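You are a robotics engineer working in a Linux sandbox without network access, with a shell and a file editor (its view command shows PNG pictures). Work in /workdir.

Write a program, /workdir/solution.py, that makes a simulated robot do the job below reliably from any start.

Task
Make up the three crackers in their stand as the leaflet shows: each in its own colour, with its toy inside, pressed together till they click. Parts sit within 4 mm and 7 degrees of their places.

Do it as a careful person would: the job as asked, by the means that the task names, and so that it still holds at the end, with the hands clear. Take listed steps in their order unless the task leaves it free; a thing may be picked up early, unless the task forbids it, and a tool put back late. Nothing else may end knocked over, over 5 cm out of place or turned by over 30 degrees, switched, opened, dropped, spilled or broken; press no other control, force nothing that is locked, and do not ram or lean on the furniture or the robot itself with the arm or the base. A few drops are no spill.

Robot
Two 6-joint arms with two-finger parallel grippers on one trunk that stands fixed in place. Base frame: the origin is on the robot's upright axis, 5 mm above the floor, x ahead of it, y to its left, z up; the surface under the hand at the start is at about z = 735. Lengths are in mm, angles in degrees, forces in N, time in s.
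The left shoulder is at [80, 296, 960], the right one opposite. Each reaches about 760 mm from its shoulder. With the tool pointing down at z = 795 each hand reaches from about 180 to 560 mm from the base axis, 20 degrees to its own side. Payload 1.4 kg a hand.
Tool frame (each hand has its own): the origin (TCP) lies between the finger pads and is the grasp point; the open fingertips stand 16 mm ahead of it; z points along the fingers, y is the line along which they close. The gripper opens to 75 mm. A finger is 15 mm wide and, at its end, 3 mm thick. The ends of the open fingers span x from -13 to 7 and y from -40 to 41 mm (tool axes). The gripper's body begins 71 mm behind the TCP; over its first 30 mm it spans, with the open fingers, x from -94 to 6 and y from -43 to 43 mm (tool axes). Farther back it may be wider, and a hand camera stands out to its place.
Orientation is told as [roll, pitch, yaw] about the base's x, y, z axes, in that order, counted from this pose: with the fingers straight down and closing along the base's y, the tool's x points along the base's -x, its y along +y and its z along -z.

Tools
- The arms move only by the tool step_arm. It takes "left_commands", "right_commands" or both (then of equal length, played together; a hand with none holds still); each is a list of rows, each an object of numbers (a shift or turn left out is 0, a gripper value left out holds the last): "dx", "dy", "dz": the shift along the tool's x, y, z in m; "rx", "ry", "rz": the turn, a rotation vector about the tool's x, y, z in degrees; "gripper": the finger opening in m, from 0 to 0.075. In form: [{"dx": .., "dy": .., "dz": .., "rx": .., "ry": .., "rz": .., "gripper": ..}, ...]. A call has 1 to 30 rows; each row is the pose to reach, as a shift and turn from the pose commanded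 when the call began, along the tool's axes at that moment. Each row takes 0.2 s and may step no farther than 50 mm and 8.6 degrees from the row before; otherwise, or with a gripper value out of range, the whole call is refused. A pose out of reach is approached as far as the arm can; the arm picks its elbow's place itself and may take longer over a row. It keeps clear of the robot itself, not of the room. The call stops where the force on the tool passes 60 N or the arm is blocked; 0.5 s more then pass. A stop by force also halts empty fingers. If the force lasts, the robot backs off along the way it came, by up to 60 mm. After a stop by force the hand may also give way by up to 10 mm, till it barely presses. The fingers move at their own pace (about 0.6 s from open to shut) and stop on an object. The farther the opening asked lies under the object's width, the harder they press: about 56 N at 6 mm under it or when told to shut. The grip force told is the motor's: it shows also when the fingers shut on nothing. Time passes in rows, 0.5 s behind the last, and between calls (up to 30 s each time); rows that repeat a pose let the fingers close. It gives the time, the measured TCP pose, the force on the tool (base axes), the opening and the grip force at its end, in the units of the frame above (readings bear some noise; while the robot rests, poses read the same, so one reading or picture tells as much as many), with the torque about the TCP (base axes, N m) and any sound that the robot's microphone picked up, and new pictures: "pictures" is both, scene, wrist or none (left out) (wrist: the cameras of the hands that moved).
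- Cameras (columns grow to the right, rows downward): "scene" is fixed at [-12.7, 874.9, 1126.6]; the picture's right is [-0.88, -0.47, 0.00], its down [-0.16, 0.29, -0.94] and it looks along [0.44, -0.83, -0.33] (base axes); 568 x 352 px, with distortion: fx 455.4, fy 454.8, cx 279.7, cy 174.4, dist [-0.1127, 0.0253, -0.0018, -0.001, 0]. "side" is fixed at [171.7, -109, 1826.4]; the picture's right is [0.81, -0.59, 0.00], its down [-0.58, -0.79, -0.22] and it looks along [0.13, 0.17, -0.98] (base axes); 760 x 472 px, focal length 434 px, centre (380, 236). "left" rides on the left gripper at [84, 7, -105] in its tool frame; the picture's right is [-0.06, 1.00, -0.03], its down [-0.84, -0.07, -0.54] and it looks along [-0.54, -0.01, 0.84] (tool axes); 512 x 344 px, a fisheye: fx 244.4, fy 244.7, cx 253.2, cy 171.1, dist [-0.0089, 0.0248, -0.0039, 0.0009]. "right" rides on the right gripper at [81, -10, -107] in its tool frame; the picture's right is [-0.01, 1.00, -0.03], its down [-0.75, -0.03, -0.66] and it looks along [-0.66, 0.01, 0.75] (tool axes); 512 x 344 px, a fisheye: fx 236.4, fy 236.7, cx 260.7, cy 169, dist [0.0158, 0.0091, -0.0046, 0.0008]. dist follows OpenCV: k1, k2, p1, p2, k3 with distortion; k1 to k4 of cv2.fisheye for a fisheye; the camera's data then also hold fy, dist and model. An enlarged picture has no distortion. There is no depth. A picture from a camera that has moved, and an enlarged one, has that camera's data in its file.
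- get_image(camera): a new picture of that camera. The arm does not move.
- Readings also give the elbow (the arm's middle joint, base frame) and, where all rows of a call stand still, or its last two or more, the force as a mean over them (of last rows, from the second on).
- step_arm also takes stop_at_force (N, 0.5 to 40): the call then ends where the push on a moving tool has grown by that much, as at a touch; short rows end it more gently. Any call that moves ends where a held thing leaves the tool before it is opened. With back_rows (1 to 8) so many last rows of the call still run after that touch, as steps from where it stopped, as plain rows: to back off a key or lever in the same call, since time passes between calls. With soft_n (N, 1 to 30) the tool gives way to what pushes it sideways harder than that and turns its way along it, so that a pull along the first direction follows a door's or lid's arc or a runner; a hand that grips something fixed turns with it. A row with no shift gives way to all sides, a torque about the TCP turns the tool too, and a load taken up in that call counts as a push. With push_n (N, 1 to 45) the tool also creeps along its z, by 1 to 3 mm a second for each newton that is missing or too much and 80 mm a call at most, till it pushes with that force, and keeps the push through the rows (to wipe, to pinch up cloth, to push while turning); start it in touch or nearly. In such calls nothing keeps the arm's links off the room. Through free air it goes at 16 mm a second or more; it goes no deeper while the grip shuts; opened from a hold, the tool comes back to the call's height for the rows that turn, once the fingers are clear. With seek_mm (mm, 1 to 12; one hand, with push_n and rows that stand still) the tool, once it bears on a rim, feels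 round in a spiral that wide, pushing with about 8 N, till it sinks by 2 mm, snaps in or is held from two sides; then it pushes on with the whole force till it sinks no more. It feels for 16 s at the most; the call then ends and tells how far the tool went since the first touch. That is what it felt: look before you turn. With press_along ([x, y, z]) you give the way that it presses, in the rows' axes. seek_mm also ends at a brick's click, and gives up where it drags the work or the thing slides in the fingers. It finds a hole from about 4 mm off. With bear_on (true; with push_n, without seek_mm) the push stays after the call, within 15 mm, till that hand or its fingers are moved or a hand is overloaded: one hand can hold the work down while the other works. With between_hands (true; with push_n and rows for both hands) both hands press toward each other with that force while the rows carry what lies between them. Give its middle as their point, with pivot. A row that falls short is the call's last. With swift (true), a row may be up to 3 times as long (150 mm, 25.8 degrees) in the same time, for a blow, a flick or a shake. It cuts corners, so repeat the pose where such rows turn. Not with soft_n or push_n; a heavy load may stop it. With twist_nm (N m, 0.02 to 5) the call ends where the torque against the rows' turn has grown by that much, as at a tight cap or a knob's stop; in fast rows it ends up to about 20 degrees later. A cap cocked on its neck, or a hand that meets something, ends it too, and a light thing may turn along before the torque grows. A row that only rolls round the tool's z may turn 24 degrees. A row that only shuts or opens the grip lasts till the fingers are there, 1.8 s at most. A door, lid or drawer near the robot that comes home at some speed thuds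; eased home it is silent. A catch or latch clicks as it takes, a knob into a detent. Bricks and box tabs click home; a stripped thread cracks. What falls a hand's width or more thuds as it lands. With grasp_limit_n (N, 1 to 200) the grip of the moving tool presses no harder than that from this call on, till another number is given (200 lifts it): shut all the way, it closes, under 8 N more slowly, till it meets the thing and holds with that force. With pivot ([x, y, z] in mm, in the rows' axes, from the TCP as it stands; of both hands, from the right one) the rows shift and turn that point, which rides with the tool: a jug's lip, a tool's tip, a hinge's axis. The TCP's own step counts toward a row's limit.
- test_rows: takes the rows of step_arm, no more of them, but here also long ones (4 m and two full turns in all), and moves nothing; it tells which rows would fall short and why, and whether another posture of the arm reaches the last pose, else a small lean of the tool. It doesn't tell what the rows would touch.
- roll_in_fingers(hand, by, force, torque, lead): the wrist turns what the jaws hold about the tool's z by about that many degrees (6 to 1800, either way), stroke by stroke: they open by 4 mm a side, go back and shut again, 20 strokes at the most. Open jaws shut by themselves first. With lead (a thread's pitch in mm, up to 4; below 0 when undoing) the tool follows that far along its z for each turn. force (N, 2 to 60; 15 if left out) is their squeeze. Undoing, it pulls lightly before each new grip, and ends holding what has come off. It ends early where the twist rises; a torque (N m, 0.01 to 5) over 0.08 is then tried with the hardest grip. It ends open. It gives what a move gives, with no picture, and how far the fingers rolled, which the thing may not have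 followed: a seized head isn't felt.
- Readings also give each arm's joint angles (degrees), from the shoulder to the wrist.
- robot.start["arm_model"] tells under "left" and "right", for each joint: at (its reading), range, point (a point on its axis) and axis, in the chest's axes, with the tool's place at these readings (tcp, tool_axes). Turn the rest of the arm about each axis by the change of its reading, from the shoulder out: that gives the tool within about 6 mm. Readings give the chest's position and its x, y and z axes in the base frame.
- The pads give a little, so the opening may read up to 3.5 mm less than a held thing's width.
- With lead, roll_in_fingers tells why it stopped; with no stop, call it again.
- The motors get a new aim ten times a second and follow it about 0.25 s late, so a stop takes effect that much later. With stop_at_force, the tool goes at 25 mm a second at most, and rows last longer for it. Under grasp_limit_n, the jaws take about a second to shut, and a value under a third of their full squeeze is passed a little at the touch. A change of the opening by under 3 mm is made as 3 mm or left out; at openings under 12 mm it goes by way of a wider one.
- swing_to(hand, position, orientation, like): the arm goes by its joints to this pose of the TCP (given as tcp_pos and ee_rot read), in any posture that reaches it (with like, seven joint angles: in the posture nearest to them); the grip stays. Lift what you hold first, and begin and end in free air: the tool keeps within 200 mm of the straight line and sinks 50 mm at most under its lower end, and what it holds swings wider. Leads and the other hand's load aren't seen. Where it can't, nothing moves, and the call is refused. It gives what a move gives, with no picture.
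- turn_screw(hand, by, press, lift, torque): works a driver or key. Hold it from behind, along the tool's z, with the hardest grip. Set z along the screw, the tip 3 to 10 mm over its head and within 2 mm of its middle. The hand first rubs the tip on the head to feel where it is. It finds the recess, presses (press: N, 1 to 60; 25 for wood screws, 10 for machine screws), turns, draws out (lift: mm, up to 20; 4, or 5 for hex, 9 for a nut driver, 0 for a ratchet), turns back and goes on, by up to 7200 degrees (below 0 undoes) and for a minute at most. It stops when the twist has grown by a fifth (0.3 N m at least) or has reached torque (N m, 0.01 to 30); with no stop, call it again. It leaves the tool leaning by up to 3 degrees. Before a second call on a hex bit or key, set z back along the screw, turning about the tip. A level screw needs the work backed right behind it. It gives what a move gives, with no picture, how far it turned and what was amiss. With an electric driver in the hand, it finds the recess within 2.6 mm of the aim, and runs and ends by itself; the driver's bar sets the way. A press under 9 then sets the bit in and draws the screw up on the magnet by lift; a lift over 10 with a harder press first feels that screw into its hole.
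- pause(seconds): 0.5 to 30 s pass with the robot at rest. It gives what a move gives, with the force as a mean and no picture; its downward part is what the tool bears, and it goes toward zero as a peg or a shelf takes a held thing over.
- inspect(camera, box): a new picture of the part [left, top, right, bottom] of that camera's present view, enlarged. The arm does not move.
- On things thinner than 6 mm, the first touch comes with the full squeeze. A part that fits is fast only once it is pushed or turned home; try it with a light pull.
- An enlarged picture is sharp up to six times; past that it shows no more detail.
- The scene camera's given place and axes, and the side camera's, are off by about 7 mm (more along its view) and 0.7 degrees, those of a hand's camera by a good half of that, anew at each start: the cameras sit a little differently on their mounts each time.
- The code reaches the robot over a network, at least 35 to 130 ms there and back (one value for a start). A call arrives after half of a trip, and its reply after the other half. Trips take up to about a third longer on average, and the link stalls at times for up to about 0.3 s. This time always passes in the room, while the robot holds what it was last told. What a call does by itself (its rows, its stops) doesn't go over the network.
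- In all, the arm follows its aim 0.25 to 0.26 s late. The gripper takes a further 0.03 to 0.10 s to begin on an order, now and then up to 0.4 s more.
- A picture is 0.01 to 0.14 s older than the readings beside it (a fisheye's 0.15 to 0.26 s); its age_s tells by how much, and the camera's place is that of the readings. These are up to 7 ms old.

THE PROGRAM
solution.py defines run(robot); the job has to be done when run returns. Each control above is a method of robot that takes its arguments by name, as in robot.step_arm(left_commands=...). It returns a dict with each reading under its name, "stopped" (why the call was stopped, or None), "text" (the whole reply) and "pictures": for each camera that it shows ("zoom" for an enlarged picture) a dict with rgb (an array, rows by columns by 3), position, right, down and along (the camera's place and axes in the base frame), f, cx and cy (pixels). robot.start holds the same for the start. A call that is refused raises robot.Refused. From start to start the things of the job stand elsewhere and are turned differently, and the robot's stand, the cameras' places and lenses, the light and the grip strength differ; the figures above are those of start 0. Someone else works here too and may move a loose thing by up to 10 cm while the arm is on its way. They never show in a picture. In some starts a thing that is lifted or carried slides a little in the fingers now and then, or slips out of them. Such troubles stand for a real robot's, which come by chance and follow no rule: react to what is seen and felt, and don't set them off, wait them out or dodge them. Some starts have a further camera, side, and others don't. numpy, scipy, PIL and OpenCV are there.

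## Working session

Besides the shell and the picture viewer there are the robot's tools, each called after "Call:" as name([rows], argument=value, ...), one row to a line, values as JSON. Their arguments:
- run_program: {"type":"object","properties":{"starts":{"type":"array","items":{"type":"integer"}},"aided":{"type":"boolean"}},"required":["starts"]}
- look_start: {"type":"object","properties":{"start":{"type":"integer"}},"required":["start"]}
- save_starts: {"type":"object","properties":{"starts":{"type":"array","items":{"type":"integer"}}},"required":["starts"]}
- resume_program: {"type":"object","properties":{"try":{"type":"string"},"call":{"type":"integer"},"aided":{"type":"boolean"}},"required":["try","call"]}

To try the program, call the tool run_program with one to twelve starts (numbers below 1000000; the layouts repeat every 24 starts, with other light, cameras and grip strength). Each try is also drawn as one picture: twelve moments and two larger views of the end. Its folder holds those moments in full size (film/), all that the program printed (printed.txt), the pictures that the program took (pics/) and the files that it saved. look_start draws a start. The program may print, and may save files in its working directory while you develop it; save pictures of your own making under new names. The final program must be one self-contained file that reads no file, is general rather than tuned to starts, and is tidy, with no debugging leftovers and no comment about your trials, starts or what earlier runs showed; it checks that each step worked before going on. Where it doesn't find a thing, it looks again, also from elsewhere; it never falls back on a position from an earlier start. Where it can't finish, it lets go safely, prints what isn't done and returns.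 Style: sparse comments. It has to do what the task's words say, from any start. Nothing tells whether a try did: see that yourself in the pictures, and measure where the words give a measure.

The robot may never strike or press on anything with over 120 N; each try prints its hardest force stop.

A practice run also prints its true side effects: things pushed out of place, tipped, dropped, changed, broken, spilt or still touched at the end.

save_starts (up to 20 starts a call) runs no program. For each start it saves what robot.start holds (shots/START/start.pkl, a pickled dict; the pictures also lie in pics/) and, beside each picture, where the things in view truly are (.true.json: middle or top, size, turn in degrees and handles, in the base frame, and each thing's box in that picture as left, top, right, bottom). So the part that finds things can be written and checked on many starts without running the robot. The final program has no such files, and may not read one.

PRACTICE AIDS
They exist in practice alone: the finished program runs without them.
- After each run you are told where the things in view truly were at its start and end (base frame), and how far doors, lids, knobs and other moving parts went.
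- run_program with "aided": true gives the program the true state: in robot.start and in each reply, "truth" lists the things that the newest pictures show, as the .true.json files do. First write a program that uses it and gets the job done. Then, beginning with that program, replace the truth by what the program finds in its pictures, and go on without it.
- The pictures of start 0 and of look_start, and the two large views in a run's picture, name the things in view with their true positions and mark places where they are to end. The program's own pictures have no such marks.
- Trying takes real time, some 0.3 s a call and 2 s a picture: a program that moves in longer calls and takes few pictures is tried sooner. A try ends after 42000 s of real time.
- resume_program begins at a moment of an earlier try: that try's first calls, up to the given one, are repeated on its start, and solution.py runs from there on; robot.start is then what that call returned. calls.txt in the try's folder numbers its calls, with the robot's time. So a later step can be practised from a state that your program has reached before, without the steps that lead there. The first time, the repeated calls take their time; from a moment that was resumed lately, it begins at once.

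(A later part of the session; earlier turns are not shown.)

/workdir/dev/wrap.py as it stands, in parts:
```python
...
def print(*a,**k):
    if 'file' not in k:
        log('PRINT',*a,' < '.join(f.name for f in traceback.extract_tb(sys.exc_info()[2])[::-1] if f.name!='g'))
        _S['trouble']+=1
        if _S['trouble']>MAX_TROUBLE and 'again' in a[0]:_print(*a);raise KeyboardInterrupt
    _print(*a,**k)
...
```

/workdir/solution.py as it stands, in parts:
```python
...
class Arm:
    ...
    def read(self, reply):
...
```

Call:
run_program(starts=[280,282,283,284,285,286,287,289,290,291,292,293])

```text
start 280: the program ran to its end; ended at 1307 s after 954 calls; force stops 0; side effects: none; picture: runs/041_start280/film.png
truly, at the start (base frame, mm): cracker stand middle [337.0, -4.0, 767.0], turned 128.0 degrees; red cracker foot middle [363.0, 221.0, 790.0], turned -129.0 degrees; wooden die middle [279.0, -198.0, 767.0], turned 164.0 degrees; green cracker foot middle [270.0, 163.0, 790.0], turned 123.0 degrees; little brass bell middle [467.0, -164.0, 771.0], turned -78.0 degrees; blue cracker foot middle [427.0, 249.0, 790.0], turned -50.0 degrees; toy toadstool middle [310.0, -224.0, 770.0], turned 112.0 degrees; red cracker tube middle [444.0, 375.0, 779.0], turned 178.0 degrees; red cracker crown middle [258.0, -280.0, 779.0], turned 164.0 degrees; green cracker tube middle [284.0, 321.0, 779.0], turned -119.0 degrees; green cracker crown middle [384.0, -166.0, 779.0], turned 118.0 degrees; blue cracker tube middle [346.0, 371.0, 779.0], turned 70.0 degrees; blue cracker crown middle [435.0, -291.0, 779.0], turned 146.0 degrees; cracker board middle [347.0, 39.0, 752.0], turned -92.0 degrees; brass candle cup middle [458.0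, -456.0, 771.0], turned -93.0 degrees; brass candle cup middle [517.0, -472.0, 771.0], turned -83.0 degrees
truly, at the end (base frame, mm): cracker stand middle [337.0, -4.0, 767.0], turned 128.0 degrees; red cracker foot middle [387.0, -76.0, 797.0], turned 130.0 degrees; wooden die middle [386.0, -74.0, 841.0], turned 129.0 degrees; green cracker foot middle [333.0, -7.0, 797.0], turned 162.0 degrees; little brass bell middle [337.0, -9.0, 844.0], turned -59.0 degrees; blue cracker foot middle [278.0, 60.0, 797.0], turned -82.0 degrees; toy toadstool middle [277.0, 60.0, 844.0], turned 120.0 degrees; red cracker tube middle [387.0, -76.0, 863.0], turned 8.0 degrees; red cracker crown middle [387.0, -76.0, 928.0], turned -123.0 degrees; green cracker tube middle [333.0, -7.0, 863.0], turned -31.0 degrees; green cracker crown middle [333.0, -7.0, 928.0], turned -142.0 degrees; blue cracker tube middle [278.0, 60.0, 863.0], turned -1.0 degrees; blue cracker crown middle [278.0, 60.0, 928.0], turned -103.0 degrees; brass candle cup middle [454.0, -544.0, 771.0], turned -90.0 degrees; brass candle cup middle [458.0, -456.0, 771.0], turned -93.0 degrees; brass candle cup middle [517.0, -472.0, 771.0], turned -83.0 degrees
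All three crackers are made up.

start 282: the program ran to its end; ended at 1536 s after 1043 calls; force stops 0; side effects: none; picture: runs/041_start282/film.png
truly, at the start (base frame, mm): cracker stand middle [565.0, -52.0, 752.0], turned -92.0 degrees; red cracker foot middle [515.0, 146.0, 776.0], turned -46.0 degrees; wooden die middle [491.0, -291.0, 752.0], turned 133.0 degrees; green cracker foot middle [649.0, -16.0, 776.0], turned 150.0 degrees; little brass bell middle [549.0, -300.0, 756.0], turned -150.0 degrees; blue cracker foot middle [427.0, -129.0, 776.0], turned -118.0 degrees; toy toadstool middle [491.0, -431.0, 747.0], turned 27.0 degrees; red cracker tube middle [374.0, 171.0, 764.0], turned -43.0 degrees; red cracker crown middle [416.0, -334.0, 765.0], turned -150.0 degrees; green cracker tube middle [564.0, 215.0, 764.0], turned -109.0 degrees; green cracker crown middle [560.0, -213.0, 765.0], turned 88.0 degrees; blue cracker tube middle [423.0, -57.0, 764.0], turned 42.0 degrees; blue cracker crown middle [563.0, -418.0, 761.0], turned -74.0 degrees; cracker board middle [518.0, -52.0, 737.0], turned -89.0 degrees
truly, at the end (base frame, mm): cracker stand middle [566.0, -51.0, 752.0], turned -92.0 degrees; red cracker foot middle [575.0, 42.0, 784.0], turned -38.0 degrees; wooden die middle [576.0, 43.0, 830.0], turned -92.0 degrees; green cracker foot middle [572.0, -52.0, 784.0], turned 177.0 degrees; little brass bell middle [573.0, -52.0, 834.0], turned -143.0 degrees; blue cracker foot middle [569.0, -144.0, 784.0], turned -140.0 degrees; toy toadstool middle [569.0, -144.0, 833.0], turned 92.0 degrees; red cracker tube middle [575.0, 42.0, 854.0], turned 7.0 degrees; red cracker crown middle [575.0, 42.0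, 923.0], turned -151.0 degrees; green cracker tube middle [572.0, -52.0, 854.0], turned 88.0 degrees; green cracker crown middle [572.0, -52.0, 923.0], turned -159.0 degrees; blue cracker tube middle [569.0, -144.0, 854.0], turned 80.0 degrees; blue cracker crown middle [569.0, -144.0, 923.0], turned -148.0 degrees
All three crackers are made up.

start 283: the program ran to its end; ended at 1464 s after 960 calls; force stops 0; side effects: none; picture: runs/041_start283/film.png
truly, at the start (base frame, mm): cracker stand middle [437.0, -70.0, 769.0], turned -103.0 degrees; red cracker foot middle [407.0, 177.0, 793.0], turned 159.0 degrees; wooden die middle [298.0, -266.0, 769.0], turned -56.0 degrees; green cracker foot middle [467.0, 98.0, 793.0], turned -77.0 degrees; little brass bell middle [432.0, -263.0, 773.0], turned 176.0 degrees; blue cracker foot middle [283.0, 56.0, 793.0], turned 89.0 degrees; toy toadstool middle [294.0, -393.0, 772.0], turned 141.0 degrees; red cracker tube middle [536.0, 253.0, 781.0], turned 72.0 degrees; red cracker crown middle [377.0, -235.0, 782.0], turned -72.0 degrees; green cracker tube middle [289.0, 312.0, 781.0], turned -23.0 degrees; green cracker crown middle [219.0, -259.0, 782.0], turned 5.0 degrees; blue cracker tube middle [264.0, -52.0, 781.0], turned -67.0 degrees; blue cracker crown middle [323.0, -328.0, 782.0], turned -178.0 degrees; cracker board middle [363.0, -31.0, 754.0], turned -101.0 degrees; cracker leaflet middle [675.0, -131.0, 882.0], turned -96.0 degrees
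truly, at the end (base frame, mm): cracker stand middle [437.0, -70.0, 769.0], turned -103.0 degrees; red cracker foot middle [464.0, 17.0, 801.0], turned 166.0 degrees; wooden die middle [464.0, 17.0, 846.0], turned -103.0 degrees; green cracker foot middle [444.0, -71.0, 801.0], turned -89.0 degrees; little brass bell middle [444.0, -71.0, 850.0], turned 103.0 degrees; blue cracker foot middle [423.0, -160.0, 801.0], turned -134.0 degrees; toy toadstool middle [422.0, -160.0, 849.0], turned 119.0 degrees; red cracker tube middle [464.0, 17.0, 869.0], turned -13.0 degrees; red cracker crown middle [464.0, 17.0, 937.0], turned 159.0 degrees; green cracker tube middle [444.0, -71.0, 869.0], turned 16.0 degrees; green cracker crown middle [444.0, -71.0, 937.0], turned -161.0 degrees; blue cracker tube middle [423.0, -160.0, 869.0], turned 43.0 degrees; blue cracker crown middle [423.0, -160.0, 937.0], turned 166.0 degrees; brass candle cup middle [392.0, -580.0, 774.0], turned -100.0 degrees; brass candle cup middle [378.0, -662.0, 774.0], turned -100.0 degrees; brass candle cup middle [460.0, -592.0, 774.0], turned -100.0 degrees
All three crackers are made up.

start 284: the program ran to its end; ended at 1595 s after 1125 calls; force stops 0; side effects: none; picture: runs/041_start284/film.png
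truly, at the start (base frame, mm): cracker stand middle [484.0, -53.0, 753.0], turned -104.0 degrees; red cracker foot middle [592.0, 285.0, 774.0], turned -99.0 degrees; wooden die middle [527.0, -268.0, 754.0], turned 75.0 degrees; green cracker foot middle [350.0, -31.0, 774.0], turned 108.0 degrees; little brass bell middle [311.0, -272.0, 757.0], turned -35.0 degrees; blue cracker foot middle [411.0, 285.0, 774.0], turned 7.0 degrees; toy toadstool middle [419.0, -311.0, 756.0], turned 8.0 degrees; red cracker tube middle [383.0, 36.0, 764.0], turned 89.0 degrees; red cracker crown middle [338.0, 157.0, 765.0], turned -172.0 degrees; green cracker tube middle [349.0, -409.0, 764.0], turned 178.0 degrees; green cracker crown middle [474.0, -442.0, 756.0], turned 75.0 degrees; blue cracker tube middle [335.0, 267.0, 764.0], turned 28.0 degrees; blue cracker crown middle [428.0, -225.0, 765.0], turned 178.0 degrees; cracker board middle [443.0, -63.0, 740.0], turned -93.0 degrees
truly, at the end (base frame, mm): cracker stand middle [483.0, -52.0, 753.0], turned -104.0 degrees; red cracker foot middle [509.0, 26.0, 782.0], turned -154.0 degrees; wooden die middle [509.0, 27.0, 822.0], turned -104.0 degrees; green cracker foot middle [489.0, -54.0, 782.0], turned 33.0 degrees; little brass bell middle [489.0, -54.0, 825.0], turned 100.0 degrees; blue cracker foot middle [469.0, -132.0, 782.0], turned 14.0 degrees; toy toadstool middle [470.0, -132.0, 825.0], turned 144.0 degrees; red cracker tube middle [509.0, 26.0, 843.0], turned 37.0 degrees; red cracker crown middle [509.0, 26.0, 904.0], turned -154.0 degrees; green cracker tube middle [489.0, -54.0, 843.0], turned 135.0 degrees; green cracker crown middle [489.0, -54.0, 904.0], turned 163.0 degrees; blue cracker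 tube middle [469.0, -132.0, 843.0], turned 66.0 degrees; blue cracker crown middle [469.0, -132.0, 904.0], turned -104.0 degrees
Looking again: the red crown is not where it was.
All three crackers are made up.

start 285: the program ran to its end; ended at 1729 s after 1101 calls; force stops 0; side effects: none; picture: runs/041_start285/film.png
truly, at the start (base frame, mm): cracker stand middle [326.0, -97.0, 763.0], turned 90.0 degrees; red cracker foot middle [481.0, -18.0, 785.0], turned 10.0 degrees; wooden die middle [302.0, -251.0, 764.0], turned -39.0 degrees; green cracker foot middle [449.0, 184.0, 785.0], turned -169.0 degrees; little brass bell middle [226.0, -224.0, 767.0], turned -32.0 degrees; blue cracker foot middle [446.0, -101.0, 785.0], turned -170.0 degrees; toy toadstool middle [281.0, -314.0, 766.0], turned -128.0 degrees; red cracker tube middle [254.0, 277.0, 775.0], turned 136.0 degrees; red cracker crown middle [230.0, -390.0, 775.0], turned 74.0 degrees; green cracker tube middle [325.0, 176.0, 775.0], turned 138.0 degrees; green cracker crown middle [362.0, -361.0, 775.0], turned -91.0 degrees; blue cracker tube middle [473.0, 258.0, 775.0], turned 98.0 degrees; blue cracker crown middle [414.0, -510.0, 766.0], turned -93.0 degrees; cracker board middle [334.0, -87.0, 749.0], turned -95.0 degrees; cracker leaflet middle [640.0, -188.0, 878.0], turned -94.0 degrees; brass candle cup middle [393.0, -570.0, 769.0], turned -62.0 degrees
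truly, at the end (base frame, mm): cracker stand middle [326.0, -98.0, 763.0], turned 90.0 degrees; red cracker foot middle [320.0, -182.0, 793.0], turned -60.0 degrees; wooden die middle [320.0, -183.0, 835.0], turned 90.0 degrees; green cracker foot middle [320.0, -97.0, 793.0], turned -169.0 degrees; little brass bell middle [320.0, -97.0, 838.0], turned -23.0 degrees; blue cracker foot middle [321.0, -13.0, 793.0], turned 129.0 degrees; toy toadstool middle [320.0, -13.0, 838.0], turned 61.0 degrees; red cracker tube middle [320.0, -182.0, 856.0], turned -9.0 degrees; red cracker crown middle [320.0, -182.0, 919.0], turned -130.0 degrees; green cracker tube middle [320.0, -97.0, 856.0], turned 33.0 degrees; green cracker crown middle [320.0, -97.0, 919.0], turned -146.0 degrees; blue cracker tube middle [321.0, -13.0, 856.0], turned 11.0 degrees; blue cracker crown middle [321.0, -13.0, 919.0], turned -125.0 degrees; brass candle cup middle [393.0, -570.0, 769.0], turned -62.0 degrees; brass candle cup middle [385.0, -681.0, 769.0], turned -73.0 degrees; brass candle cup middle [507.0, -585.0, 769.0], turned -88.0 degrees
Looking again: the bell is not where it was.
Looking again: the bell is not where it was.
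All three crackers are made up.

start 286: the program ran to its end; ended at 2508 s after 1464 calls; force stops 0; side effects: none; picture: runs/041_start286/film.png
truly, at the start (base frame, mm): cracker stand middle [409.0, -26.0, 751.0], turned -77.0 degrees; red cracker foot middle [271.0, 7.0, 774.0], turned 94.0 degrees; wooden die middle [401.0, -198.0, 752.0], turned -36.0 degrees; green cracker foot middle [508.0, -96.0, 774.0], turned -26.0 degrees; little brass bell middle [449.0, -220.0, 755.0], turned -79.0 degrees; blue cracker foot middle [370.0, 319.0, 774.0], turned -92.0 degrees; toy toadstool middle [360.0, -274.0, 755.0], turned -167.0 degrees; red cracker tube middle [326.0, 209.0, 763.0], turned -28.0 degrees; red cracker crown middle [287.0, -315.0, 764.0], turned -102.0 degrees; green cracker tube middle [492.0, 142.0, 763.0], turned -127.0 degrees; green cracker crown middle [403.0, -341.0, 764.0], turned -67.0 degrees; blue cracker tube middle [229.0, 324.0, 763.0], turned -163.0 degrees; blue cracker crown middle [452.0, -403.0, 764.0], turned -138.0 degrees; cracker board middle [371.0, -41.0, 737.0], turned -89.0 degrees; brass candle cup middle [521.0, -554.0, 757.0], turned -89.0 degrees; brass candle cup middle [592.0, -553.0, 757.0], turned -89.0 degrees
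truly, at the end (base frame, mm): cracker stand middle [409.0, -27.0, 751.0], turned -77.0 degrees; red cracker foot middle [395.0, 60.0, 782.0], turned 121.0 degrees; wooden die middle [395.0, 59.0, 825.0], turned -76.0 degrees; green cracker foot middle [415.0, -25.0, 782.0], turned 27.0 degrees; little brass bell middle [415.0, -25.0, 829.0], turned -16.0 degrees; blue cracker foot middle [436.0, -110.0, 782.0], turned -79.0 degrees; toy toadstool middle [435.0, -111.0, 828.0], turned 67.0 degrees; red cracker tube middle [395.0, 60.0, 847.0], turned 41.0 degrees; red cracker crown middle [395.0, 60.0, 913.0], turned -115.0 degrees; green cracker tube middle [415.0, -25.0, 847.0], turned 83.0 degrees; green cracker crown middle [415.0, -25.0, 913.0], turned 145.0 degrees; blue cracker tube middle [436.0, -110.0, 847.0], turned 43.0 degrees; blue cracker crown middle [436.0, -110.0, 913.0], turned -96.0 degrees; brass candle cup middle [521.0, -554.0, 757.0], turned -89.0 degrees
Looking again: the die does not show in its place.
All three crackers are made up.

start 287: the program ran to its end; ended at 1839 s after 1161 calls; force stops 0; side effects: none; picture: runs/041_start287/film.png
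truly, at the start (base frame, mm): cracker stand middle [450.0, -50.0, 764.0], turned 94.0 degrees; red cracker foot middle [367.0, 198.0, 786.0], turned -76.0 degrees; wooden die middle [333.0, -242.0, 764.0], turned -58.0 degrees; green cracker foot middle [279.0, 51.0, 786.0], turned 140.0 degrees; little brass bell middle [396.0, -232.0, 768.0], turned -136.0 degrees; blue cracker foot middle [450.0, 178.0, 786.0], turned 108.0 degrees; toy toadstool middle [529.0, -368.0, 758.0], turned 6.0 degrees; red cracker tube middle [508.0, 498.0, 767.0], turned 104.0 degrees; red cracker crown middle [465.0, -259.0, 776.0], turned 156.0 degrees; green cracker tube middle [312.0, 379.0, 775.0], turned -53.0 degrees; green cracker crown middle [263.0, -422.0, 767.0], turned -100.0 degrees; blue cracker tube middle [438.0, 333.0, 775.0], turned 113.0 degrees; blue cracker crown middle [260.0, -181.0, 776.0], turned 145.0 degrees; cracker board middle [386.0, 14.0, 750.0], turned -95.0 degrees; cracker leaflet middle [689.0, -49.0, 878.0], turned -91.0 degrees
truly, at the end (base frame, mm): cracker stand middle [458.0, -44.0, 764.0], turned 96.0 degrees; red cracker foot middle [461.0, -127.0, 794.0], turned -83.0 degrees; wooden die middle [463.0, -127.0, 835.0], turned 93.0 degrees; green cracker foot middle [453.0, -44.0, 794.0], turned 142.0 degrees; little brass bell middle [453.0, -42.0, 839.0], turned -113.0 degrees; blue cracker foot middle [445.0, 39.0, 794.0], turned 105.0 degrees; toy toadstool middle [445.0, 40.0, 838.0], turned -147.0 degrees; red cracker tube middle [461.0, -127.0, 857.0], turned 59.0 degrees; red cracker crown middle [461.0, -127.0, 919.0], turned -135.0 degrees; green cracker tube middle [453.0, -44.0, 857.0], turned 22.0 degrees; green cracker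 crown middle [453.0, -44.0, 919.0], turned 53.0 degrees; blue cracker tube middle [445.0, 39.0, 857.0], turned 93.0 degrees; blue cracker crown middle [445.0, 39.0, 919.0], turned -125.0 degrees; brass candle cup middle [477.0, -515.0, 769.0], turned -90.0 degrees; brass candle cup middle [473.0, -603.0, 769.0], turned -92.0 degrees
Looking again: the green foot is not where it was.
All three crackers are made up.

start 289: the program ran to its end; ended at 1582 s after 1080 calls; force stops 0; side effects: none; picture: runs/041_start289/film.png
truly, at the start (base frame, mm): cracker stand middle [474.0, 64.0, 761.0], turned -118.0 degrees; red cracker foot middle [592.0, 62.0, 783.0], turned -142.0 degrees; wooden die middle [474.0, -276.0, 762.0], turned 38.0 degrees; green cracker foot middle [369.0, 146.0, 783.0], turned 99.0 degrees; little brass bell middle [501.0, -159.0, 765.0], turned -3.0 degrees; blue cracker foot middle [553.0, 300.0, 783.0], turned -69.0 degrees; toy toadstool middle [370.0, -292.0, 765.0], turned -136.0 degrees; red cracker tube middle [484.0, 332.0, 773.0], turned -174.0 degrees; red cracker crown middle [540.0, -177.0, 773.0], turned -48.0 degrees; green cracker tube middle [588.0, 379.0, 773.0], turned 133.0 degrees; green cracker crown middle [398.0, -241.0, 773.0], turned 68.0 degrees; blue cracker tube middle [518.0, 421.0, 764.0], turned -102.0 degrees; blue cracker crown middle [563.0, -251.0, 773.0], turned -26.0 degrees; cracker board middle [465.0, 38.0, 747.0], turned -96.0 degrees
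truly, at the end (base frame, mm): cracker stand middle [474.0, 64.0, 761.0], turned -118.0 degrees; red cracker foot middle [519.0, 135.0, 791.0], turned -141.0 degrees; wooden die middle [520.0, 135.0, 832.0], turned -119.0 degrees; green cracker foot middle [479.0, 61.0, 791.0], turned 141.0 degrees; little brass bell middle [480.0, 61.0, 835.0], turned 88.0 degrees; blue cracker foot middle [440.0, -13.0, 791.0], turned -142.0 degrees; toy toadstool middle [440.0, -12.0, 835.0], turned 94.0 degrees; red cracker tube middle [519.0, 135.0, 853.0], turned 39.0 degrees; red cracker crown middle [519.0, 135.0, 915.0], turned -38.0 degrees; green cracker tube middle [479.0, 61.0, 853.0], turned 52.0 degrees; green cracker crown middle [479.0, 61.0, 915.0], turned 170.0 degrees; blue cracker tube middle [440.0, -13.0, 853.0], turned 111.0 degrees; blue cracker crown middle [440.0, -13.0, 915.0], turned -116.0 degrees; beeswax candle middle [498.0, -474.0, 759.0], turned -80.0 degrees; brass candle cup middle [491.0, -556.0, 760.0], turned -93.0 degrees
All three crackers are made up.

start 290: the program ran to its end; ended at 1469 s after 1007 calls; force stops 0; side effects: none; picture: runs/041_start290/film.png
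truly, at the start (base frame, mm): cracker stand middle [409.0, -60.0, 761.0], turned 172.0 degrees; red cracker foot middle [392.0, 178.0, 783.0], turned 166.0 degrees; wooden die middle [370.0, -149.0, 761.0], turned -8.0 degrees; green cracker foot middle [468.0, 366.0, 783.0], turned 113.0 degrees; little brass bell middle [469.0, -344.0, 765.0], turned 102.0 degrees; blue cracker foot middle [508.0, 122.0, 783.0], turned -118.0 degrees; toy toadstool middle [329.0, -209.0, 764.0], turned 36.0 degrees; red cracker tube middle [273.0, 242.0, 772.0], turned 94.0 degrees; red cracker crown middle [352.0, -375.0, 769.0], turned -90.0 degrees; green cracker tube middle [335.0, 20.0, 772.0], turned 72.0 degrees; green cracker crown middle [435.0, -210.0, 773.0], turned 6.0 degrees; blue cracker tube middle [255.0, 159.0, 772.0], turned -6.0 degrees; blue cracker crown middle [513.0, -268.0, 773.0], turned -2.0 degrees; cracker board middle [395.0, 4.0, 747.0], turned -85.0 degrees; brass candle cup middle [462.0, -476.0, 761.0], turned -37.0 degrees
truly, at the end (base frame, mm): cracker stand middle [409.0, -59.0, 761.0], turned 172.0 degrees; red cracker foot middle [494.0, -77.0, 791.0], turned -160.0 degrees; wooden die middle [494.0, -78.0, 833.0], turned 172.0 degrees; green cracker foot middle [409.0, -65.0, 791.0], turned 26.0 degrees; little brass bell middle [408.0, -64.0, 836.0], turned 145.0 degrees; blue cracker foot middle [324.0, -53.0, 791.0], turned -96.0 degrees; toy toadstool middle [324.0, -51.0, 836.0], turned 148.0 degrees; red cracker tube middle [494.0, -77.0, 855.0], turned 23.0 degrees; red cracker crown middle [494.0, -77.0, 918.0], turned -136.0 degrees; green cracker tube middle [409.0, -65.0, 855.0], turned 39.0 degrees; green cracker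 crown middle [409.0, -65.0, 918.0], turned -137.0 degrees; blue cracker tube middle [324.0, -53.0, 855.0], turned 15.0 degrees; blue cracker crown middle [324.0, -53.0, 918.0], turned -116.0 degrees; brass candle cup middle [462.0, -476.0, 761.0], turned -37.0 degrees
All three crackers are made up.

start 291: the program ran to its end; ended at 1451 s after 1013 calls; force stops 0; side effects: none; picture: runs/041_start291/film.png
truly, at the start (base frame, mm): cracker stand middle [364.0, -49.0, 753.0], turned -168.0 degrees; red cracker foot middle [389.0, 323.0, 778.0], turned -178.0 degrees; wooden die middle [212.0, -346.0, 754.0], turned -130.0 degrees; green cracker foot middle [240.0, 255.0, 778.0], turned -180.0 degrees; little brass bell middle [442.0, -214.0, 758.0], turned -4.0 degrees; blue cracker foot middle [482.0, 87.0, 778.0], turned -60.0 degrees; toy toadstool middle [345.0, -341.0, 757.0], turned -106.0 degrees; red cracker tube middle [278.0, 76.0, 766.0], turned 132.0 degrees; red cracker crown middle [352.0, -211.0, 767.0], turned 46.0 degrees; green cracker tube middle [509.0, 290.0, 766.0], turned 19.0 degrees; green cracker crown middle [432.0, -386.0, 763.0], turned -16.0 degrees; blue cracker tube middle [379.0, 213.0, 766.0], turned 153.0 degrees; blue cracker crown middle [443.0, -296.0, 767.0], turned 64.0 degrees; cracker board middle [349.0, -7.0, 738.0], turned -95.0 degrees; cracker leaflet middle [676.0, 1.0, 867.0], turned -95.0 degrees
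truly, at the end (base frame, mm): cracker stand middle [364.0, -49.0, 753.0], turned -168.0 degrees; red cracker foot middle [458.0, -35.0, 787.0], turned 84.0 degrees; wooden die middle [457.0, -35.0, 834.0], turned -168.0 degrees; green cracker foot middle [366.0, -55.0, 787.0], turned -7.0 degrees; little brass bell middle [367.0, -54.0, 837.0], turned 9.0 degrees; blue cracker foot middle [272.0, -75.0, 787.0], turned -168.0 degrees; toy toadstool middle [273.0, -75.0, 837.0], turned 126.0 degrees; red cracker tube middle [458.0, -35.0, 857.0], turned 33.0 degrees; red cracker crown middle [458.0, -35.0, 928.0], turned -127.0 degrees; green cracker tube middle [366.0, -55.0, 857.0], turned -9.0 degrees; green cracker crown middle [366.0, -55.0, 928.0], turned -119.0 degrees; blue cracker tube middle [272.0, -75.0, 857.0], turned -7.0 degrees; blue cracker crown middle [272.0, -75.0, 928.0], turned -116.0 degrees; beeswax candle middle [352.0, -591.0, 749.0], turned -111.0 degrees; brass candle cup middle [412.0, -549.0, 760.0], turned -57.0 degrees; brass candle cup middle [432.0, -607.0, 759.0], turned -121.0 degrees
All three crackers are made up.

start 292: the simulator could not run this start; take another

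start 293: the program ran to its end; ended at 1440 s after 1028 calls; force stops 0; side effects: none; picture: runs/041_start293/film.png
truly, at the start (base frame, mm): cracker stand middle [509.0, -69.0, 766.0], turned -87.0 degrees; red cracker foot middle [350.0, -106.0, 788.0], turned 9.0 degrees; wooden die middle [545.0, -312.0, 766.0], turned -154.0 degrees; green cracker foot middle [668.0, 275.0, 780.0], turned -81.0 degrees; little brass bell middle [325.0, -252.0, 770.0], turned 175.0 degrees; blue cracker foot middle [608.0, 25.0, 788.0], turned 68.0 degrees; toy toadstool middle [394.0, -279.0, 769.0], turned -125.0 degrees; red cracker tube middle [332.0, 30.0, 775.0], turned -102.0 degrees; red cracker crown middle [331.0, -422.0, 778.0], turned -86.0 degrees; green cracker tube middle [483.0, 96.0, 778.0], turned -111.0 degrees; green cracker crown middle [480.0, -289.0, 778.0], turned -170.0 degrees; blue cracker tube middle [493.0, 250.0, 778.0], turned 127.0 degrees; blue cracker crown middle [503.0, -425.0, 778.0], turned -24.0 degrees; cracker board middle [469.0, -90.0, 752.0], turned -98.0 degrees; cracker leaflet middle [754.0, -213.0, 880.0], turned -103.0 degrees
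truly, at the end (base frame, mm): cracker stand middle [510.0, -70.0, 766.0], turned -86.0 degrees; red cracker foot middle [510.0, 16.0, 796.0], turned -28.0 degrees; wooden die middle [510.0, 17.0, 839.0], turned -86.0 degrees; green cracker foot middle [516.0, -70.0, 796.0], turned -129.0 degrees; little brass bell middle [517.0, -70.0, 842.0], turned -92.0 degrees; blue cracker foot middle [521.0, -155.0, 796.0], turned 71.0 degrees; toy toadstool middle [522.0, -156.0, 842.0], turned 68.0 degrees; red cracker tube middle [510.0, 16.0, 860.0], turned -31.0 degrees; red cracker crown middle [510.0, 16.0, 925.0], turned 166.0 degrees; green cracker tube middle [516.0, -70.0, 860.0], turned 136.0 degrees; green cracker crown middle [516.0, -70.0, 925.0], turned 156.0 degrees; blue cracker tube middle [521.0, -155.0, 860.0], turned 84.0 degrees; blue cracker crown middle [521.0, -155.0, 925.0], turned -106.0 degrees; brass candle cup middle [530.0, -579.0, 773.0], turned -112.0 degrees
All three crackers are made up.
```

```bash
cd /workdir && cmp solution.py dev/solution_040.py && echo same_as_tested && cat src/p*.py | cmp - solution.py && echo same_as_src && python -c "import ast;ast.parse(open('solution.py').read());print('parses')" && wc -l solution.py && grep -nE "open\(|pickle|imwrite|imread|\.save\(|truth|np\.load" solution.py; grep -n "#" solution.py | head -40
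```

```text
same_as_tested
same_as_src
parses
2120 solution.py
23:# ---------------------------------------------------------------- geometry
78:# ---------------------------------------------------------------- arm kinematics
126:# ---------------------------------------------------------------- shapes, at nominal size
419:# ---------------------------------------------------------------- pictures
421:# hue and its spread, least and most saturation, and how much that fades in bright light
591:# ---------------------------------------------------------------- the arms
595:# rows: joint offsets, sag per N m, play, the camera's turn and shift on its bracket, the base's turn and shift, gear ripple
600:# sections of a finger: tool z, least tool x, thickness
820:# ---------------------------------------------------------------- calibration
949:# ---------------------------------------------------------------- what is where
1137:# ---------------------------------------------------------------- finding things
1341:# ---------------------------------------------------------------- choosing grasps
1343:# heights above a part's underside at which it can be gripped, with their cost
1527:# ---------------------------------------------------------------- the job
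1529:# postures of the left arm; the right one mirrors them
1595:    # ---- moving about
1619:    # ---- looking
1807:    # ---- handling
2038:    # ---- the order of work
```

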